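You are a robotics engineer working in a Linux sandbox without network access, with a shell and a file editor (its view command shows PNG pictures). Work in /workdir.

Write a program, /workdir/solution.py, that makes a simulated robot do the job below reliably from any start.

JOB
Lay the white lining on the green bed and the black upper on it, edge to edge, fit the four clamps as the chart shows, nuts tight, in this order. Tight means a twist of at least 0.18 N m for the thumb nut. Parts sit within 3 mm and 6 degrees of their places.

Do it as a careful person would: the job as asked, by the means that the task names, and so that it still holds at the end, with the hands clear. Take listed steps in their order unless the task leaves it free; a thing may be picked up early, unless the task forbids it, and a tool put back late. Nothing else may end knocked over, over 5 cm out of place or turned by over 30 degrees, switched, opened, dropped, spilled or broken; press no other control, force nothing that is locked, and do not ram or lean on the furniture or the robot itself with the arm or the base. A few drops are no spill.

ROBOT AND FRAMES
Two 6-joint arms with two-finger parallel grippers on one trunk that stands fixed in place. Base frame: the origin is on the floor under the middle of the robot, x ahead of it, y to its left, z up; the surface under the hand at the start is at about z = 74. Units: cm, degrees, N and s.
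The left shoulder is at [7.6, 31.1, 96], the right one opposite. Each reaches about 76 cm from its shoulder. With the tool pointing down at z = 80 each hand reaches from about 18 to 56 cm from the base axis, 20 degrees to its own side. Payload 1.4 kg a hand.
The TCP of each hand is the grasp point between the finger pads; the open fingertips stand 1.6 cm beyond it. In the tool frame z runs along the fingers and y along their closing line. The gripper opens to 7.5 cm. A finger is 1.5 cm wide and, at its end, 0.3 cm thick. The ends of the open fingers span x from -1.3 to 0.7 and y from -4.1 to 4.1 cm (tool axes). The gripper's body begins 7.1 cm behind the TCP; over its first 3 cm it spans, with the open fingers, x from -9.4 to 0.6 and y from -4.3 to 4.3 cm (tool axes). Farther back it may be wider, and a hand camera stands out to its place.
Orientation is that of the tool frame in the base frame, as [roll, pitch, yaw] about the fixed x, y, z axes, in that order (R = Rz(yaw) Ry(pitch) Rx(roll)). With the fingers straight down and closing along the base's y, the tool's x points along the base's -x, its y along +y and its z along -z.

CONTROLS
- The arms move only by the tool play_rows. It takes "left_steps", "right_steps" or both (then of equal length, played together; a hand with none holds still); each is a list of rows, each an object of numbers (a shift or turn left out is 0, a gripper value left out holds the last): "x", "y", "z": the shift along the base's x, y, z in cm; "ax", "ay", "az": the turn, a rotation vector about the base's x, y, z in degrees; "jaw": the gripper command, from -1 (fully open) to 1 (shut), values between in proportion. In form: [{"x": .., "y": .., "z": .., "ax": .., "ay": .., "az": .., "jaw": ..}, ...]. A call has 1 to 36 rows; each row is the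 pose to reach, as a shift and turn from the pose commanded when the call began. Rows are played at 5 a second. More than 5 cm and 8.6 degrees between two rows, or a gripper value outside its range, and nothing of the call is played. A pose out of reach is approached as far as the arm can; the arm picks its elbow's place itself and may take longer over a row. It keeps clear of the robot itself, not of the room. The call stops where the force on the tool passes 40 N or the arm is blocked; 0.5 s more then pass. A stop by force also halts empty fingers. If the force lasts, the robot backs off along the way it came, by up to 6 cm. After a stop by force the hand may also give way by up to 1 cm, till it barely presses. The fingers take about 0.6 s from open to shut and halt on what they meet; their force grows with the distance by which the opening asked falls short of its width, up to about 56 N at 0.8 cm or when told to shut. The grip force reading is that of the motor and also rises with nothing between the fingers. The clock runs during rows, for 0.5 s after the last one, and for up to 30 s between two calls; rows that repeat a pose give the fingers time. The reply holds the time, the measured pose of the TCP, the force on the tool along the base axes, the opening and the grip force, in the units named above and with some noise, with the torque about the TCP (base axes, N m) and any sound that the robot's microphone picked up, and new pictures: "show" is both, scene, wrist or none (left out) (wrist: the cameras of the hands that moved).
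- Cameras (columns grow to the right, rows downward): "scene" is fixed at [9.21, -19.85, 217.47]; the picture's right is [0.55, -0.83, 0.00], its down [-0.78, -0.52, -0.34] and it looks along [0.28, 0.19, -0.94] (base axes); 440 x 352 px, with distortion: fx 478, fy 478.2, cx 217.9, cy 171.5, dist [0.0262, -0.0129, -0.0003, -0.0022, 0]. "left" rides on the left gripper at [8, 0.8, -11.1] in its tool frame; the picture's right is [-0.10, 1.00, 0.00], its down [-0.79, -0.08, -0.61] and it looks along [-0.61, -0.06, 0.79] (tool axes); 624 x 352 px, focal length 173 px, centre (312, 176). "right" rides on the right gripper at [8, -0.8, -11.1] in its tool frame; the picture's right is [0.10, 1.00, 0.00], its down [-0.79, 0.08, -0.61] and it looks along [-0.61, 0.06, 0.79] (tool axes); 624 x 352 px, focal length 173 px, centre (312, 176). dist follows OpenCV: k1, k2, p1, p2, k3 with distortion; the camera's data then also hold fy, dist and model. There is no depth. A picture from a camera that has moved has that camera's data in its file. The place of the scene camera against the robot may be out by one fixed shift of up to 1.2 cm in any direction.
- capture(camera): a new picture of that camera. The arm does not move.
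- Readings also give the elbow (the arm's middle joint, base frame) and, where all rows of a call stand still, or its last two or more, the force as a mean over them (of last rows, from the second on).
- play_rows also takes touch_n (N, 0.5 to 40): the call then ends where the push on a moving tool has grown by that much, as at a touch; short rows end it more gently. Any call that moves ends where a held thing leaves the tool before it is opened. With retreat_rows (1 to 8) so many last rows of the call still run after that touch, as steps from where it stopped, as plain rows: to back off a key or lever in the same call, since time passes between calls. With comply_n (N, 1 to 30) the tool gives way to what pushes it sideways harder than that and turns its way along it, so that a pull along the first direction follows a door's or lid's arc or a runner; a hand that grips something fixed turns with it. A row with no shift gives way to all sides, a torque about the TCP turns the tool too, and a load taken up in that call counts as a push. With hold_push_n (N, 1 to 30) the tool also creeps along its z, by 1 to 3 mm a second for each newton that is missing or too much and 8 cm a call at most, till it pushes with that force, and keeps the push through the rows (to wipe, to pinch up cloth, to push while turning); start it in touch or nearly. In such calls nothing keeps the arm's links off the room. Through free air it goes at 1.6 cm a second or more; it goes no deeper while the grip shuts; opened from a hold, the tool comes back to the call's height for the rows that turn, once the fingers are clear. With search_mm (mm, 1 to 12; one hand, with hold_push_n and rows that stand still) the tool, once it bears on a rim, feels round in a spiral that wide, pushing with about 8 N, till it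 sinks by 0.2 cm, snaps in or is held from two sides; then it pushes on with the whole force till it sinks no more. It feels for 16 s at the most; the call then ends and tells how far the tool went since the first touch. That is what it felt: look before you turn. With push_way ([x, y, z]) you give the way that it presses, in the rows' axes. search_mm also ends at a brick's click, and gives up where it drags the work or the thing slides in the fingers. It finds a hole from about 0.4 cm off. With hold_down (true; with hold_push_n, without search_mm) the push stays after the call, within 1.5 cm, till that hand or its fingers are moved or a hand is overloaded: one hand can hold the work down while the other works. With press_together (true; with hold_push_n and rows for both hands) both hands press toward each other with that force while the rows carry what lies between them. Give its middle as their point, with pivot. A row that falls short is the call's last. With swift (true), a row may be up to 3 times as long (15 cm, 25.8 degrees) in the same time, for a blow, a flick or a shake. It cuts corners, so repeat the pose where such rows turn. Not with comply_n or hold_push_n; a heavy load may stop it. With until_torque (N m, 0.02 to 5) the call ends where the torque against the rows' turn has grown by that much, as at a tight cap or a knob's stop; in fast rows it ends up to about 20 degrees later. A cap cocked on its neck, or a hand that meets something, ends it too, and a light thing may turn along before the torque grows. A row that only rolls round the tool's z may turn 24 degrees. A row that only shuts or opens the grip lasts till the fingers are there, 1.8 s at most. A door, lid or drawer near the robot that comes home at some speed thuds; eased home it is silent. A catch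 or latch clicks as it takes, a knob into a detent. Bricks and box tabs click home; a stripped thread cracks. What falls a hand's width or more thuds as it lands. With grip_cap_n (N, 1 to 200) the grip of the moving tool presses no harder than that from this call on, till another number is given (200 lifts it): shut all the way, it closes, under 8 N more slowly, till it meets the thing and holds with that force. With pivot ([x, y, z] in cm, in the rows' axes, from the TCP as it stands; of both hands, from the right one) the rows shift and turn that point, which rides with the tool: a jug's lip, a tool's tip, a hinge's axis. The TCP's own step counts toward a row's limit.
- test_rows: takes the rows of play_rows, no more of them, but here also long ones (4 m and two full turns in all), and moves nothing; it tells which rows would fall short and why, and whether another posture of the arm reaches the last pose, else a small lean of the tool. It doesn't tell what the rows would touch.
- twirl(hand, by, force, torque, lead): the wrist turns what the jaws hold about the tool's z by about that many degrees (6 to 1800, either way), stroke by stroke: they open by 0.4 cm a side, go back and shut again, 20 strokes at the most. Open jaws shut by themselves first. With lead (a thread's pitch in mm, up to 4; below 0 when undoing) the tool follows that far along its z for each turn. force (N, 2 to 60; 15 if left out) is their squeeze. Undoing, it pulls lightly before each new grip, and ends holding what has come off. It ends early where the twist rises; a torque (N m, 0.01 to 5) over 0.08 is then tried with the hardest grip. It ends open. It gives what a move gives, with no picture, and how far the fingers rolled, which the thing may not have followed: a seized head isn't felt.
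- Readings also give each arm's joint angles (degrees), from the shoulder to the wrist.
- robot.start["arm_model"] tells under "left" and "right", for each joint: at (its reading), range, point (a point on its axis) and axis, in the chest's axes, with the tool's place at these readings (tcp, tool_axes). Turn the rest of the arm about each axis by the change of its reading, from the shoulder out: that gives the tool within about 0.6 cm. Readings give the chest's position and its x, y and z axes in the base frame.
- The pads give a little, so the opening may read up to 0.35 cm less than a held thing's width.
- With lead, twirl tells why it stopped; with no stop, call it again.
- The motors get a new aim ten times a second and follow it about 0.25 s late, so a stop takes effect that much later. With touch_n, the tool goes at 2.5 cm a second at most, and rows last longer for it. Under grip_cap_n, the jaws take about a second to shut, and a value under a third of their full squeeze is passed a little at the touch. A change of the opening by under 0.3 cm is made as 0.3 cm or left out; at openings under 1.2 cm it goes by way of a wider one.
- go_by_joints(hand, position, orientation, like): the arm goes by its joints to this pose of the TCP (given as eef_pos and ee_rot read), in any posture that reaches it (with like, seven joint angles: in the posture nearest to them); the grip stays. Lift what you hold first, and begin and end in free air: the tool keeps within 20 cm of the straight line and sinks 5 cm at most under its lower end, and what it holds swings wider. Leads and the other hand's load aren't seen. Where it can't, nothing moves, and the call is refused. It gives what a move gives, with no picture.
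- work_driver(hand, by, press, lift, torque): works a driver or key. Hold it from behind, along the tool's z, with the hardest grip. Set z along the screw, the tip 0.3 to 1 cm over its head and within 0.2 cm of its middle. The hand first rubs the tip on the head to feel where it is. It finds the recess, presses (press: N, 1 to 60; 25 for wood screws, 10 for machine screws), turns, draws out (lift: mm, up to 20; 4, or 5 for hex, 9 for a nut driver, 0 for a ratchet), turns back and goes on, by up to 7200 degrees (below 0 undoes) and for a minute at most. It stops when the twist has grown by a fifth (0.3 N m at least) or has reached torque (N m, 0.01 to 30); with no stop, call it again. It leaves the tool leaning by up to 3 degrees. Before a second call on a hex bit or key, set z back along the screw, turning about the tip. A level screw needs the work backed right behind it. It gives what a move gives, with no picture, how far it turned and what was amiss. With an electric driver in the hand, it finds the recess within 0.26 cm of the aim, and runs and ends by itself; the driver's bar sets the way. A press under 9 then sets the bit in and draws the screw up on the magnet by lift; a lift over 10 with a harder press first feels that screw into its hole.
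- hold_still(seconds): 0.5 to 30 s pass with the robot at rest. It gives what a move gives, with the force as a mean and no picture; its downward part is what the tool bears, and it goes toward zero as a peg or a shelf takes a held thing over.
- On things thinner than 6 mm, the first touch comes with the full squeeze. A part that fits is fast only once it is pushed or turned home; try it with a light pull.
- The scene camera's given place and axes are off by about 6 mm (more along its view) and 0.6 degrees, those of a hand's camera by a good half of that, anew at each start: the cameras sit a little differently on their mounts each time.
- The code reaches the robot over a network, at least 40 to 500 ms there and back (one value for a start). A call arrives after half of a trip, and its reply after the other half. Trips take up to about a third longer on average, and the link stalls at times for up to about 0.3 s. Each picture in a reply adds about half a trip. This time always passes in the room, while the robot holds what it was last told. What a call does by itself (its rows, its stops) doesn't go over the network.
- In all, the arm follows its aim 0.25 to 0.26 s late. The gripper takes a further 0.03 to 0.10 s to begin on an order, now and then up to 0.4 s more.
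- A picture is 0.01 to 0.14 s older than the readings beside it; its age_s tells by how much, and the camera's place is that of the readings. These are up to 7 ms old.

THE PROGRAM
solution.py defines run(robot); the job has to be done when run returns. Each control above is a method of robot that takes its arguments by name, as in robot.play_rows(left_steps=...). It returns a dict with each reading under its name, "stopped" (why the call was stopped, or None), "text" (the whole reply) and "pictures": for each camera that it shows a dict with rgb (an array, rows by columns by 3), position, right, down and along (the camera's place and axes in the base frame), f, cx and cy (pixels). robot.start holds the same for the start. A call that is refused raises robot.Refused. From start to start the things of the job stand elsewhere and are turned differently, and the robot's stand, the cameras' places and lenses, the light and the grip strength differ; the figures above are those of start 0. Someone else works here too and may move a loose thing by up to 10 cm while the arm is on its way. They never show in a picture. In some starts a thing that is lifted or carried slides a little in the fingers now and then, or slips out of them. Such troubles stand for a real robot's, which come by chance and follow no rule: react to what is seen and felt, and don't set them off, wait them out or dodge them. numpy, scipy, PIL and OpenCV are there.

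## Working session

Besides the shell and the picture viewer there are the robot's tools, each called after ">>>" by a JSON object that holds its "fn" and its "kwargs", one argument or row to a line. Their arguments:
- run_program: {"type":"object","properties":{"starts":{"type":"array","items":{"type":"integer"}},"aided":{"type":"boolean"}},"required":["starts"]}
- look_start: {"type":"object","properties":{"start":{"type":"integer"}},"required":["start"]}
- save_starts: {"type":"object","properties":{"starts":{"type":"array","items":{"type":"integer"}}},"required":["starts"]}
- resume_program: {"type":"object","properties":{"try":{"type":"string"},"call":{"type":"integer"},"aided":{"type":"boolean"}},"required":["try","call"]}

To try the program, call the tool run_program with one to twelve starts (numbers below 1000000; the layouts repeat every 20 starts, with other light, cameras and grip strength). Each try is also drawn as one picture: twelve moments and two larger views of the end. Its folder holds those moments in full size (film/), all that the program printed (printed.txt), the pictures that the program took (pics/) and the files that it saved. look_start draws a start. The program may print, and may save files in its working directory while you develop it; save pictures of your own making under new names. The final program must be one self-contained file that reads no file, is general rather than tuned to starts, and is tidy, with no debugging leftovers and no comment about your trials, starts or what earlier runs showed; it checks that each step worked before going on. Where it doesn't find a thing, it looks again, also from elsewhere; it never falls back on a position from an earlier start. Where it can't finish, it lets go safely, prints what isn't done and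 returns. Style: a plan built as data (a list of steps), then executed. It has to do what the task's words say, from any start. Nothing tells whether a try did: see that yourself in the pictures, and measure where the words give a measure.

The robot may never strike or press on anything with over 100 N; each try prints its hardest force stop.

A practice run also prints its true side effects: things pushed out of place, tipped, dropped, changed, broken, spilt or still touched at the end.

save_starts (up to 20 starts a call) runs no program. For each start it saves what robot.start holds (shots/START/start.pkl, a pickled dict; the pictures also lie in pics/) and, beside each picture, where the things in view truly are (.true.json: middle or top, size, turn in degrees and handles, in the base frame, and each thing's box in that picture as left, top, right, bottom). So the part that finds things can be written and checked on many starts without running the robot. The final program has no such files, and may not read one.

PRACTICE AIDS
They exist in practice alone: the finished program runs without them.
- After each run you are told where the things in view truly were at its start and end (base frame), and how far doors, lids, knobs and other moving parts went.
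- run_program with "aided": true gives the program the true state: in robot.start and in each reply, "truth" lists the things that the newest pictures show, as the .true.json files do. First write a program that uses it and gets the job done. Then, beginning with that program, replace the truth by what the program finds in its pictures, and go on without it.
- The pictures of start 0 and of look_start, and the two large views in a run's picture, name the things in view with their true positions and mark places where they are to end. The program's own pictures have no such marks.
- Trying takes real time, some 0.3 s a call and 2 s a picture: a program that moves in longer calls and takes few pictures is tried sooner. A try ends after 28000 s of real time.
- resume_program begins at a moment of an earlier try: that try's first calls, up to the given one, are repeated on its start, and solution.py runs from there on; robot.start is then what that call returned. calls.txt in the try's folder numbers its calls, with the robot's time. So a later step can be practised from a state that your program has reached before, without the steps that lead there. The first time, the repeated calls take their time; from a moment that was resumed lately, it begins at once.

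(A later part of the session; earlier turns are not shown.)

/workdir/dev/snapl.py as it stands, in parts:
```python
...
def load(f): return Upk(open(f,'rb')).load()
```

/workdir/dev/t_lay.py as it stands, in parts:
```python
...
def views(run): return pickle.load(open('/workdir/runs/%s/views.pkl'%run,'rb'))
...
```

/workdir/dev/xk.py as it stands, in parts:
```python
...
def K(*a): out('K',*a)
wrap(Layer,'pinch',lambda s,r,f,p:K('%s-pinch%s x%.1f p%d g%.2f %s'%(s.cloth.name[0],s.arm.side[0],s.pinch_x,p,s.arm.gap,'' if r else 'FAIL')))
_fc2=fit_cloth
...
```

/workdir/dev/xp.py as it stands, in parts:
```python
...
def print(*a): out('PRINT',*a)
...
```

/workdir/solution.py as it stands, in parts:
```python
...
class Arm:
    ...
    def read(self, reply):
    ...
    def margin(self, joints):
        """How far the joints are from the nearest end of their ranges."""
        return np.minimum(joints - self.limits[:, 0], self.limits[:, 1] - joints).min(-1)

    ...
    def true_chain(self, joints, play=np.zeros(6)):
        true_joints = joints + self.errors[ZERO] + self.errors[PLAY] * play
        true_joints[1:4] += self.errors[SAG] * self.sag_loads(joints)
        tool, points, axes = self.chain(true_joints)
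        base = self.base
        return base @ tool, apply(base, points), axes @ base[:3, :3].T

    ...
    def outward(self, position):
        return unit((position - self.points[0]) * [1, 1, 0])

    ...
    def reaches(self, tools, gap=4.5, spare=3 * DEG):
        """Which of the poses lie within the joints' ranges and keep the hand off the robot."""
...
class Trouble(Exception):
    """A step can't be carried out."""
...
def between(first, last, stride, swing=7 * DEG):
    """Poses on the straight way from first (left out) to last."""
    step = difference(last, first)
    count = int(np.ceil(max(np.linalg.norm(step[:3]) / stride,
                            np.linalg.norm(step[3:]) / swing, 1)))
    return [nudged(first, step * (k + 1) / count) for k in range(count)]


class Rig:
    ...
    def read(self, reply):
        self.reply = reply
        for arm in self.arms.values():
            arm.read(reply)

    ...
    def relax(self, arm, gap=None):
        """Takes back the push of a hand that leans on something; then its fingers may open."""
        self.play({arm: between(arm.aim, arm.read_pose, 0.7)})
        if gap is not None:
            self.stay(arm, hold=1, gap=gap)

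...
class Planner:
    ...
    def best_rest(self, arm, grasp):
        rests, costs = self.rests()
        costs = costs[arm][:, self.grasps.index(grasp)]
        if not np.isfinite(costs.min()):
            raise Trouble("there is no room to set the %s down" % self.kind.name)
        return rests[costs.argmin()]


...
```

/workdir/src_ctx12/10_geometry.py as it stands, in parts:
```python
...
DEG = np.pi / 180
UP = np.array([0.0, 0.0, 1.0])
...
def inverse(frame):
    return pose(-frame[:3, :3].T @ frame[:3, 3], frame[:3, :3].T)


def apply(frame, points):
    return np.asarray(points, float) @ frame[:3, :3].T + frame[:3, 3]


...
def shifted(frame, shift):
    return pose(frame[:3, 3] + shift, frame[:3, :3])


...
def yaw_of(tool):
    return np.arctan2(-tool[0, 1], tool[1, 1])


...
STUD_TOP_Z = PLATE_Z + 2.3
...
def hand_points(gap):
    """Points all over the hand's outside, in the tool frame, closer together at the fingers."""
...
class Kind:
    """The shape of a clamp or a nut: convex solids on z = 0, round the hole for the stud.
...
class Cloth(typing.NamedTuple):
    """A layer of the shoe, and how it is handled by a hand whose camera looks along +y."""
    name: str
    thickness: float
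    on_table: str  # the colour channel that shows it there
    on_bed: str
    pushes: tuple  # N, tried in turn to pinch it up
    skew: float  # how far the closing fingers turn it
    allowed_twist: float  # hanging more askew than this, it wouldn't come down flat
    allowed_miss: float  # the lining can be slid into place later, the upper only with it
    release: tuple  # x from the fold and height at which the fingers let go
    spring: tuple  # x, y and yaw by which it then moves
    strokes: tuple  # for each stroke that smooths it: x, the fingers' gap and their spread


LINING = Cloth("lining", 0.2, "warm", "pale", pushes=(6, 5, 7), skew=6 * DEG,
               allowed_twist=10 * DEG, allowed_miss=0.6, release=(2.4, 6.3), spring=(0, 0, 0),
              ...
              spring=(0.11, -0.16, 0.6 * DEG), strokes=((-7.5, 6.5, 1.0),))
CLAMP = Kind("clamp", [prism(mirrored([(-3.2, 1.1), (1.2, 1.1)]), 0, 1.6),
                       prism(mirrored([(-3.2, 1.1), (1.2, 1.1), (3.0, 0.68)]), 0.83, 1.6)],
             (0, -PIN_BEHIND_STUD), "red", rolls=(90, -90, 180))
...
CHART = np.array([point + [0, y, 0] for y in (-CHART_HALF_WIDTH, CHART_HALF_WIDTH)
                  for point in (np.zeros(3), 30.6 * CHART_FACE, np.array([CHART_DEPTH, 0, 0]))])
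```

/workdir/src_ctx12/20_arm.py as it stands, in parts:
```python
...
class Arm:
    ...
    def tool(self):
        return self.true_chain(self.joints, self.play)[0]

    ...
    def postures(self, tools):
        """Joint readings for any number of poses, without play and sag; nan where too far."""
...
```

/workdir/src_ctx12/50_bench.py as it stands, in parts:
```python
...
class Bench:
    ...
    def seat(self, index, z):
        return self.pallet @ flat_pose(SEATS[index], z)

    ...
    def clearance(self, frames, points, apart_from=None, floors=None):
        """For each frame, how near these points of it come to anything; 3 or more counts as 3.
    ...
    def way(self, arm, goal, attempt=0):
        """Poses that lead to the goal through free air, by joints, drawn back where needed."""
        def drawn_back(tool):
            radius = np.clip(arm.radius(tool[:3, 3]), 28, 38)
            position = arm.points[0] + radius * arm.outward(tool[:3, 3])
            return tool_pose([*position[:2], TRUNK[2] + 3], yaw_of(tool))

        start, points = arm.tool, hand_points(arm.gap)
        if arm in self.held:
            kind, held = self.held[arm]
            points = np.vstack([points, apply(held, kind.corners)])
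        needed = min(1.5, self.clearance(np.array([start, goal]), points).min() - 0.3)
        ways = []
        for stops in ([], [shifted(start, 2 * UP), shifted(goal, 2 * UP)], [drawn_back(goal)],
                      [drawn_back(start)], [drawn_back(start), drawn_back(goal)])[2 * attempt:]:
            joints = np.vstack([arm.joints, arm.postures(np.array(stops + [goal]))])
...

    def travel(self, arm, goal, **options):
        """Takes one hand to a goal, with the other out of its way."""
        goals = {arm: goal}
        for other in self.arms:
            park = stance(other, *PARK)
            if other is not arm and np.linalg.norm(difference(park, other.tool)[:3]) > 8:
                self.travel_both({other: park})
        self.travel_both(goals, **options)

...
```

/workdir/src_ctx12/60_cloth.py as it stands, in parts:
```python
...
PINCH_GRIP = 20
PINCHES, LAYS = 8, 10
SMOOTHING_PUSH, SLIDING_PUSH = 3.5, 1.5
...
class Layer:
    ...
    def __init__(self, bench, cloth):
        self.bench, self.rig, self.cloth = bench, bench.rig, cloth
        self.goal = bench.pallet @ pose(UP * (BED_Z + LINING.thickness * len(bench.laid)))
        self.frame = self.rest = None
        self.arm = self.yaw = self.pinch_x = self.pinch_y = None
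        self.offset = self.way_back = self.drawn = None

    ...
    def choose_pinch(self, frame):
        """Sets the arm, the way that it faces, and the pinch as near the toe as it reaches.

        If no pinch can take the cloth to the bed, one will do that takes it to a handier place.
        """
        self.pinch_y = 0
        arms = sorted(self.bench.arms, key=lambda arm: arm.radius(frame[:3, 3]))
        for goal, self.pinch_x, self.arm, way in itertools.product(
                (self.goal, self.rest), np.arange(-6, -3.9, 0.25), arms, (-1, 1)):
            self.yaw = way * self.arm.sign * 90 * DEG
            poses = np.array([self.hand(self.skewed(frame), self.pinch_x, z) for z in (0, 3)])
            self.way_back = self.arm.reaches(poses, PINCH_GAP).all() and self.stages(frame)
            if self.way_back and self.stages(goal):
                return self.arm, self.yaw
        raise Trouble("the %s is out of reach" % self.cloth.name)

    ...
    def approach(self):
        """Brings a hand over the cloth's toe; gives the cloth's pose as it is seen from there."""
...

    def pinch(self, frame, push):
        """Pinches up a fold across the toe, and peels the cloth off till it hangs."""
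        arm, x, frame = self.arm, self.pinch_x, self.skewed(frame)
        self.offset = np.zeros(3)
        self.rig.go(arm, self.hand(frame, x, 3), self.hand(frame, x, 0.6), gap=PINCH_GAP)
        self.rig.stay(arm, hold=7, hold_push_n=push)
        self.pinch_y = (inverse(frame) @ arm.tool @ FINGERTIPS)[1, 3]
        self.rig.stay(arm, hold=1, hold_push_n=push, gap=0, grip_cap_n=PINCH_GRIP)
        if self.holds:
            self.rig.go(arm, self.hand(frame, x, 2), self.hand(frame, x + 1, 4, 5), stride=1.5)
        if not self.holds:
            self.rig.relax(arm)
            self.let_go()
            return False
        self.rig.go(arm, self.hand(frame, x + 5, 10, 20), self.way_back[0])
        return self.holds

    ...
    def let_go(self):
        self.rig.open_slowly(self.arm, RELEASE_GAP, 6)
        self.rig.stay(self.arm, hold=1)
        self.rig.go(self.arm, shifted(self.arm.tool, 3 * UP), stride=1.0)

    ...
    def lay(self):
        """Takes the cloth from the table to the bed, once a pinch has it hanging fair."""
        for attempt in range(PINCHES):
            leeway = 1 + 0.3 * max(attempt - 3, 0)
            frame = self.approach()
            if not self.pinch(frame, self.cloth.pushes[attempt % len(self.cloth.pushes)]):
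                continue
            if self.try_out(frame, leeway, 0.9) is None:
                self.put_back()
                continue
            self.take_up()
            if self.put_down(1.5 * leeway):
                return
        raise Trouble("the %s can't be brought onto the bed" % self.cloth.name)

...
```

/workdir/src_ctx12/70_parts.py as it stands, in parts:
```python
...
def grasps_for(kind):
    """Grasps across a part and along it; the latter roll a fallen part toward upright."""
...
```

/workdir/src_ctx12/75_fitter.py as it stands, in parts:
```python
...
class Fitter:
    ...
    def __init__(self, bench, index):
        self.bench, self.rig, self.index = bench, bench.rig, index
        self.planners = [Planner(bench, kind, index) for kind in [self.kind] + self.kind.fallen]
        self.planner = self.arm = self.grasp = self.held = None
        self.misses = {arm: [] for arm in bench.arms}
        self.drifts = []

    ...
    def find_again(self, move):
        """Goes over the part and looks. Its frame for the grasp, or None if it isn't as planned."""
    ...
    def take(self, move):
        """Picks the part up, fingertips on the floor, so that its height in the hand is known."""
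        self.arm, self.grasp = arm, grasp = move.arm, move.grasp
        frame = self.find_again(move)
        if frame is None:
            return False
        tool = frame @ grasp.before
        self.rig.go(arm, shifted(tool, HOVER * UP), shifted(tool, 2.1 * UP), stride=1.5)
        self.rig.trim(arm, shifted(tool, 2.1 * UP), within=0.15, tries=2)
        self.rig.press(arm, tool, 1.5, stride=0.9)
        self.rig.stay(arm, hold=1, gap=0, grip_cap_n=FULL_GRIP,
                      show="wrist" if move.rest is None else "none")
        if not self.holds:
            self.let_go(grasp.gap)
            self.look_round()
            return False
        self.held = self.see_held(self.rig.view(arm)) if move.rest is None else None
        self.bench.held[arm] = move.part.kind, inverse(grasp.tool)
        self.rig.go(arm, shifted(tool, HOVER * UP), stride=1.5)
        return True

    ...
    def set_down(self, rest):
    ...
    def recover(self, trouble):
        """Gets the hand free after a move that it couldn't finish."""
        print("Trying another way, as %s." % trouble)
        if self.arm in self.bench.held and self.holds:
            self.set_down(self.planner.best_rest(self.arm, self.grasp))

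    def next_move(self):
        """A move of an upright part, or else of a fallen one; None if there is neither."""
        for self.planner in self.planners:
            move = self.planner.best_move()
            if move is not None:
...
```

```bash
cd /workdir && grep -n "SNAP\|^P \|PRINT" runs/074_start139/out.txt | tail -12 | cut -c1-200; grep -B6 -m1 "PRINT Trying" runs/074_start139/out.txt | cut -c1-200; cat dev/lib.py; grep -n "def " src/20_arm.py; sed -n '/^class Arm/,/def read/p' src/20_arm.py
```

```text
21:SNAP 16 t58 w55 {'step': 3}
97:SNAP 120 t233 w462 {'step': 4}
158:SNAP 191 t428 w957 {'step': 5}
162:SNAP 192 t431 w962 {'step': 6}
198:SNAP 223 t499 w1076 {'step': 7}
225:SNAP 245 t554 w1157 {'step': 8}
245:SNAP 259 t586 w1204 {'step': 9}
261:PRINT Trying another way, as the left arm finds no free way to [23. -4. 81.].
    MOVE l y-0p8 [25.65 27.08] -> seat cost 5.4
266 t615 w1242 look l [25.78 28.03 79.09] yaw -87.8 tilt [ 0.63 -8.55] F [-1.9  0.1  0.5] M [ 0.06 -0.04  0.05] gap 4.52 0.1 | cam moved [0. 0. 0.] [0. 0. 0.] UNUSED
       found est-true [ 0.08 -0.03 -0.01] yaw 0.1 true at [25.4  27.08 74.  ] tilt 0
270 t620 w1250 HELD [-0.    0.03 -0.  ] [-0.   0.   0.3] gap 2.11 z 74.00
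       held est-true [0.14 0.02 0.  ] yaw 0.6 true at [25.1  27.08 74.  ] tilt 1
271 t622 w1253 TAKE True 2.11
PRINT Trying another way, as the left arm finds no free way to [23. -4. 81.].
import pickle,numpy as np,glob,json,sys,time
exec(''.join(open(p).read() for p in sorted(glob.glob('/workdir/src/*.py'))))
np.set_printoptions(precision=2,suppress=True,linewidth=200)
def surveys():
    for f in sorted(glob.glob('/workdir/runs/02[78]_*/views.pkl')):
        d=pickle.load(open(f,'rb'))
        if len(d['log'])>5: yield f.split('/')[-2],d
def view_of(e,key='cam'): return View(e['pic'],e[key],e['cov'],e['mount'],e['gap'])
def true_frame(t):
    return flat_pose([*t['centre'][:2],t['yaw']*DEG+np.pi],t['centre'][2]-t['size'][2]/2)@pose([0.1*('clamp' in t['name']),0,0])
def tile(v,c,half=30,K=5,marks=(),label='',gamma=0.8):
    x0,y0=np.round(np.array(c)-half).astype(int)
    im=cv2.warpAffine(v.rgb.astype(np.uint8)[:,:,::-1],np.float32([[K,0,-x0*K+0.],[0,K,-y0*K+0.]]),(int(2*half*K),int(2*half*K)),flags=cv2.INTER_CUBIC)
    im=(255*(im/255.)**gamma).astype(np.uint8)
    for px,col in marks:
        for q in (np.array(px)-[x0,y0])*K: cv2.circle(im,tuple(np.round(np.clip(q,-1e4,1e4)).astype(int)),1,col,-1)
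    cv2.putText(im,label,(2,12),0,0.4,(0,255,255),1)
    return im
def sheet(tiles,cols,path='/workdir/v/m.png'):
    tiles=list(tiles)
    while len(tiles)%cols: tiles.append(tiles[0]*0)
    cv2.imwrite(path,np.vstack([np.hstack(tiles[k:k+cols]) for k in range(0,len(tiles),cols)]))
22:def read_tool(reply, side):
28:def nearest_rotation(columns):
33:def read_camera(picture):
41:    def __init__(self, start, side):
59:    def measure_links(self):
67:    def read(self, reply):
78:    def lose_aim(self, reply, likely=None):
86:    def give(self, force):
90:    def follow_push(self, force):
96:    def set_aim(self, aim):
101:    def infer_aim(self, runs):
108:    def margin(self, joints):
112:    def chain(self, joints):
122:    def sag_loads(self, joints):
129:    def friction(self, joints):
133:    def true_chain(self, joints, play=np.zeros(6)):
141:    def base(self):
146:    def tool(self):
150:    def true_mount(self):
153:    def solve(self, goal, joints, chain=None):
168:    def bearing(self, position):
172:    def outward(self, position):
175:    def radius(self, position):
178:    def postures(self, tools):
200:    def reaches(self, tools, gap=4.5, spare=3 * DEG):
215:    def strain(self, tools):
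222:    def leaned(self, tool, angle):
227:    def eased(self, tool):
234:    def camera_model(self, joints, play):
250:    def expected_camera(self):
254:    def calibrate(self):
class Arm:
    """One arm's kinematics, both as its motors read them and as the pictures show them to be."""

    def __init__(self, start, side):
        model = start["arm_model"][side]
        chest = pose(start["chest position"], nearest_rotation(start["chest axes"]))
        self.side = side
        self.sign = 1 if side == "left" else -1
        self.reference = np.array(model["at"])[JOINTS] * DEG
        self.limits = np.array(model["range"])[JOINTS] * DEG
        self.points = apply(chest, np.array(model["point"])[JOINTS])
        self.axes = unit(np.array(model["axis"])[JOINTS] @ chest[:3, :3].T)
        self.reference_tool = chest @ pose(model["tcp"], nearest_rotation(model["tool_axes"]))
        self.mount = inverse(read_tool(start, side)) @ read_camera(start["pictures"][side])
        self.measure_links()
        self.errors = USUAL_ERRORS.copy()
        self.covariance = np.diag(ERROR_SPREAD ** 2)
        self.sightings = []
        self.finger_sightings = []
        self.lose_aim(start)

    def measure_links(self):
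        """The links of the upright arm, as height + 1j * reach, and the TCP from the wrist."""
        tool, points, _ = self.chain(np.array([0, 0, 0, 0, 90, 0]) * DEG)
        wrist = np.r_[points[5, :2], points[4, 2]]
        steps = np.diff(np.vstack([points[:4], wrist]), axis=0)
        self.links = steps[:, 2] + 1j * steps[:, 0]
        self.wrist_to_tcp = -apply(inverse(tool), wrist)

    def read(self, reply):
```

```bash
cd /workdir && cat > dev/way139.py <<'E'
import sys;sys.path.insert(0,'/workdir/dev')
from lib import *
class Upk(pickle.Unpickler):
    def persistent_load(s,k): return None if k=='ROBOT' else eval(k)
    def find_class(s,m,n): return globals()[n] if n in globals() and 'numpy' not in m else super().find_class(m,n)
st=Upk(open('/workdir/runs/074_start139/snap259.pkl','rb')).load();b=st['bench']
V=pickle.load(open('/workdir/runs/074_start139/views.pkl','rb'));v=V[-1]
arm=b.rig.arms['left'];arm.joints=v['joints'];arm.gap=2.11
b.loose=[]
print(arm.tool[:3,3],arm.joints/DEG,arm.limits.T/DEG,b.pallet[:3,3],apply(b.chart,CHART).min(0),apply(b.chart,CHART).max(0))
g=[x for x in grasps_for(CLAMP) if x.exact][1];b.held[arm]=CLAMP,inverse(g.tool)
goal=shifted(b.seat(1,STUD_TOP_Z+2)@g.tool,0*UP);print(goal[:3,3],yaw_of(goal)/DEG,yaw_of(arm.tool)/DEG)
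print(arm.postures(np.array([goal]))/DEG)
pts=np.vstack([hand_points(arm.gap),apply(inverse(g.tool),CLAMP.corners)])
print('clear',b.clearance(np.array([arm.tool,goal]),pts))
_c=b.clearance
def c(f,p,*a):
    r=_c(f,p,*a)
    if len(f)>2: print('  min',r.min().round(2),'at',f[r.argmin(),:3,3],'yaw',(yaw_of(f[r.argmin()])/DEG).round(),len(f))
    return r
b.clearance=c
try: print(len(b.way(arm,goal)))
except Trouble as t: print(t)
E
python3 dev/way139.py; sed -n 168,233p src/20_arm.py; grep -n "^TRUNK\|^CHART" -A1 src/*.py
```

```text
    def bearing(self, position):
        """The direction from the shoulder to this position."""
        return np.arctan2(position[1] - self.points[0, 1], position[0] - self.points[0, 0])

    def outward(self, position):
        return unit((position - self.points[0]) * [1, 1, 0])

    def radius(self, position):
        return np.hypot(*(position[:2] - self.points[0, :2]))

    def postures(self, tools):
        """Joint readings for any number of poses, without play and sag; nan where too far."""
        tools = inverse(self.base) @ tools
        across, along = tools[..., :3, 0], tools[..., :3, 2]
        wrist = tools[..., :3, 3] - tools[..., :3, :3] @ self.wrist_to_tcp - self.points[0]
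        outward = unit(wrist * [1, 1, 0])
        hinge = cross(UP, outward)
        pitch = np.arctan2((along * outward).sum(-1), along[..., 2]) % (2 * np.pi)
        shoulder, upper, fore, link = self.links
        reach = (wrist[..., 2] + 1j * (wrist * outward).sum(-1)
                 - shoulder - link * np.exp(1j * pitch))
        cosine = (abs(reach) ** 2 - abs(upper) ** 2 - abs(fore) ** 2) / abs(2 * upper * fore)
        elbow = np.arccos(np.clip(cosine, -1, 1)) - np.angle(fore)
        lift = np.angle(reach / (upper + fore * np.exp(1j * elbow)))
        unrolled = np.cos(pitch)[..., None] * outward - np.sin(pitch)[..., None] * UP
        roll = np.arctan2((cross(unrolled, across) * along).sum(-1), (unrolled * across).sum(-1))
        joints = [-self.sign * np.arctan2(outward[..., 1], outward[..., 0]), lift, elbow,
                  pitch - lift - elbow, np.arccos(-self.sign * (along * hinge).sum(-1)),
                  -self.sign * roll]
        joints = np.stack(joints, -1) - self.errors[ZERO]
        return np.where(cosine[..., None] < 0.985, joints, np.nan)

    def reaches(self, tools, gap=4.5, spare=3 * DEG):
        """Which of the poses lie within the joints' ranges and keep the hand off the robot."""
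        joints = self.postures(tools).reshape(-1, 6)
        good = self.margin(joints) > spare
        hand = np.tile(apply(self.reference_tool, hand_points(gap)), (good.sum(), 1, 1))
        for k in range(5, -1, -1):
            angles = (joints[good, k] - self.reference[k])[:, None, None]
            arms = hand - self.points[k]
            across = cross(self.axes[k], arms)
            hand += np.sin(angles) * across + (1 - np.cos(angles)) * cross(self.axes[k], across)
        beside = np.linalg.norm((hand - self.points[0])[..., :2], axis=-1) > SHOULDER_RADIUS
        good[good] = ((np.abs(hand) > TRUNK).any(2)
                      & (beside | (hand[..., 2] > SHOULDER_TOP))).all(1)
        return good.reshape(tools.shape[:-2])

    def strain(self, tools):
        """0 for easy poses, more near a straight elbow or a joint's end; inf out of reach."""
        joints = self.postures(tools)
        strain = (np.clip(2 - joints[..., 2] / (35 * DEG), 0, 1)
                  + np.clip(1.4 - self.margin(joints) / (9 * DEG), 0, 1))
        return np.where(self.reaches(tools), strain, np.inf)

    def leaned(self, tool, angle):
        """The pose with its fingers swung away from the shoulder."""
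        bearing = self.bearing(tool[:3, 3])
        return nudged(tool, angle * np.array([0, 0, 0, np.sin(bearing), -np.cos(bearing), 0]))

    def eased(self, tool):
        """The pose, leaned as far as the arm needs to reach it."""
        for angle in np.arange(0, 61, 5) * DEG:
            if self.reaches(self.leaned(tool, angle)):
                return self.leaned(tool, angle)
        raise Trouble("the %s arm can't reach %s" % (self.side, tool[:3, 3].round()))

src/10_geometry.py:234:CHART_HALF_WIDTH, CHART_DEPTH, CHART_LEAN = 21.0, 19.3, 30 * DEG
src/10_geometry.py:235:CHART_FACE = np.array([np.sin(CHART_LEAN), 0, np.cos(CHART_LEAN)])
src/10_geometry.py:236:CHART = np.array([point + [0, y, 0] for y in (-CHART_HALF_WIDTH, CHART_HALF_WIDTH)
src/10_geometry.py-237-                  for point in (np.zeros(3), 30.6 * CHART_FACE, np.array([CHART_DEPTH, 0, 0]))])
--
src/20_arm.py:10:TRUNK = np.array([17.1, 44.0, 86.0])
src/20_arm.py-11-SHOULDER_RADIUS, SHOULDER_TOP = 7.8, 104.0Traceback (most recent call last):
  File "/workdir/dev/way139.py", line 8, in <module>
    arm=b.rig.arms['left'];arm.joints=v['joints'];arm.gap=2.11
                                      ~^^^^^^^^^^
KeyError: 'joints'
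```

```bash
cd /workdir && sed -i "s/;v=V\[-1\]/;v=[v for v in V if 'joints' in v][-1]/" dev/way139.py && python3 dev/way139.py
```

```text
[58.78 32.   79.03] [  0.05  70.87  35.1   73.03  82.81 -89.05] [[-148.  -88.    2.  -88.    2. -118.]
 [ 173.  118.  175.   88.  178.  118.]] [32.46  4.76  0.  ] [ 54.84 -20.08  74.  ] [ 76.21  22.83 100.5 ]
[23.14 -3.57 80.57] 51.05767302856249 -89.22355097639532
[[ 53.04  29.83 110.38  36.33  81.31 104.36]]
clear [1.12 1.91]
  min -0.81 at [57.19 28.63 79.25] yaw -79.0 68
  min 0.01 at [58.01 30.28 80.96] yaw -84.0 73
  min -0.5 at [57.54 29.56 79.83] yaw -82.0 82
  min 0.96 at [57.81 31.91 80.6 ] yaw -89.0 77
36
```

```bash
cd /workdir && python3 - <<'E'
import re
def sub(f,a,b,n=1):
    s=open(f).read();assert s.count(a)>=1,(f,a);assert n!=1 or s.count(a)==1,(f,a,s.count(a));open(f,'w').write(s.replace(a,b))
f='src/10_geometry.py'
sub(f,"""    skew: float  # how far""","""    fold: float  # a thinner fold than this is pinched askew
    skew: float  # how far""")
s=open(f).read()
a=s.index('LINING = Cloth(');b=s.index('CLAMP = Kind(')
s=s[:a]+'''LINING = Cloth("lining", 0.2, "warm", "pale", pushes=(7, 8, 6), fold=0.23, skew=6 * DEG,
               allowed_twist=10 * DEG, allowed_miss=0.6, release=(2.4, 6.3), spring=(0, 0, 0),
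               strokes=((-4.5, 6.2, 1.3), (-6.5, 6.5, 1.0), (-8.3, 5.5, 1.0)))
UPPER = Cloth("upper", 0.3, "dark", "black", pushes=(11, 13, 10), fold=0.345, skew=0,
              allowed_twist=7 * DEG, allowed_miss=0.1, release=(0.7, 3.5),
              spring=(0.25, -0.16, 0.6 * DEG), strokes=((-7.5, 6.5, 1.0),))
'''+s[b:]
open(f,'w').write(s)
f='src/60_cloth.py'
sub(f,"PINCHES, LAYS = 8, 10","""# Places along the toe where a pinch folds the cloth squarely.
PINCH_PLACES = (-6.3, -5.1, -3.9)
PINCHES, LAYS = 10, 10""")
sub(f,"(self.goal, self.rest), np.arange(-6, -3.9, 0.25), arms, (-1, 1)):","(self.goal, self.rest), self.places, arms, (-1, 1)):")
sub(f,"""        self.frame = self.rest = None
""","""        self.places, self.frame, self.rest = PINCH_PLACES, None, None
""")
sub(f,'''        """Sets the arm, the way that it faces, and the pinch as near the toe as it reaches.''','''        """Sets the arm, the way that it faces, and the first place for a pinch that it reaches.''')
sub(f,'''    def pinch(self, frame, push):
''','''    def pinch(self, frame, push, leeway=1.0):
''')
sub(f,"""        if not self.holds:
            self.rig.relax(arm)
            self.let_go()
""","""        if not self.holds or arm.gap < self.cloth.fold - 0.1 * (leeway - 1):
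            self.rig.relax(arm)
            self.let_go()
""")
sub(f,"""            leeway = 1 + 0.3 * max(attempt - 3, 0)
            frame = self.approach()
            if not self.pinch(frame, self.cloth.pushes[attempt % len(self.cloth.pushes)]):
""","""            leeway = 1 + 0.15 * max(attempt - 3, 0)
            self.places = np.roll(PINCH_PLACES, -(attempt % 4 == 3))
            frame = self.approach()
            if not self.pinch(frame, self.cloth.pushes[attempt % len(self.cloth.pushes)], leeway):
""")
f='src/50_bench.py'
s=open(f).read()
a=s.index('        start, points = arm.tool, hand_points(arm.gap)');b=s.index('    def travel(self')
s=s[:a]+'''        def backed_off(tool):
            return shifted(tool, 4 * UP - 6 * arm.outward(tool[:3, 3]))

        start, points = arm.tool, hand_points(arm.gap)
        if arm in self.held:
            kind, held = self.held[arm]
            points = np.vstack([points, apply(held, kind.corners)])
        wanted = min(1.5, self.clearance(np.array([start, goal]), points).min() - 0.3)
        detours = [[], [shifted(start, 2 * UP), shifted(goal, 2 * UP)], [drawn_back(goal)],
                   [drawn_back(start)], [drawn_back(start), drawn_back(goal)]][2 * attempt:]
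        ways = []
        for leaving, coming, detour in itertools.product(
                ([], [backed_off(start)]), ([], [backed_off(goal)]), detours):
            stops = np.array(leaving + detour + coming + [goal])
            joints = np.vstack([arm.joints, arm.postures(stops)])
            if not (arm.margin(joints[1:]) > DEG).all():
                continue
            poses = [arm.true_chain(between_joints)[0] for first, last in zip(joints, joints[1:])
                     for between_joints in np.linspace(
                         first, last, 2 + int(np.abs(last - first).max() / (7 * DEG)))[1:]]
            poses[-1] = goal
            close_set = [tool for first, last in zip([start] + poses, poses)
                         for tool in between(first, last, 1.0)]
            room = self.clearance(np.array(close_set), points).min()
            if room > min(wanted, 0.5):
                flaws = max(wanted - room, 0), np.sum(~arm.reaches(np.array(poses), arm.gap, DEG))
                ways.append((flaws, poses))
                if not any(flaws):
                    break
        if not ways:
            raise Trouble("the %s arm finds no free way to %s" % (arm.side, goal[:3, 3].round()))
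        return min(ways, key=lambda way: way[0])[1]

'''+s[b:]
open(f,'w').write(s)
f='src/75_fitter.py'
sub(f,"self.planner = self.arm = self.grasp = self.held = None","self.planner = self.arm = self.grasp = self.held = self.origin = None")
sub(f,"""        frame = self.find_again(move)
        if frame is None:
            return False
        tool = frame @ grasp.before
""","""        self.origin = self.find_again(move)
        if self.origin is None:
            return False
        tool = self.origin @ grasp.before
""")
sub(f,"""        if self.arm in self.bench.held and self.holds:
            self.set_down(self.planner.best_rest(self.arm, self.grasp))
""","""        if self.arm in self.bench.held and self.holds:
            try:
                self.set_down(self.planner.best_rest(self.arm, self.grasp))
            except Trouble:
                if self.arm in self.bench.held:
                    self.set_down(self.origin)
""")
sub('dev/xk.py',"lambda s,r,f,p:K(","lambda s,r,f,p,*a:K(")
E
cat >> dev/way139.py <<'E'
b.clearance=_c
rng=np.random.default_rng(0);j0=v['joints'].copy();bad=0;t0=time.time();n=0
for k in range(60):
    arm.joints=j0+rng.normal(0,1.5*DEG,6)
    c0=b.clearance(arm.tool[None],pts)[0]
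    if c0<0.3: continue
    n+=1
    try: b.way(arm,goal)
    except Trouble: bad+=1;print('fail',c0)
print(n,bad,(time.time()-t0)/n)
E
python3 dev/way139.py | tail -5;  python3 build.py 99 dev/harness.py dev/xc.py dev/xp.py dev/xk.py dev/x20.py dev/x25.py && sed -i 's/^STOP=.find the clamps and nuts./&;WALL=1500/' solution.py && python3 -c "import solution"
```

```text
  min 0.01 at [58.01 30.28 80.96] yaw -84.0 73
  min -0.5 at [57.54 29.56 79.83] yaw -82.0 82
  min 0.96 at [57.81 31.91 80.6 ] yaw -89.0 77
36
36 0 0.030545943313174777
```

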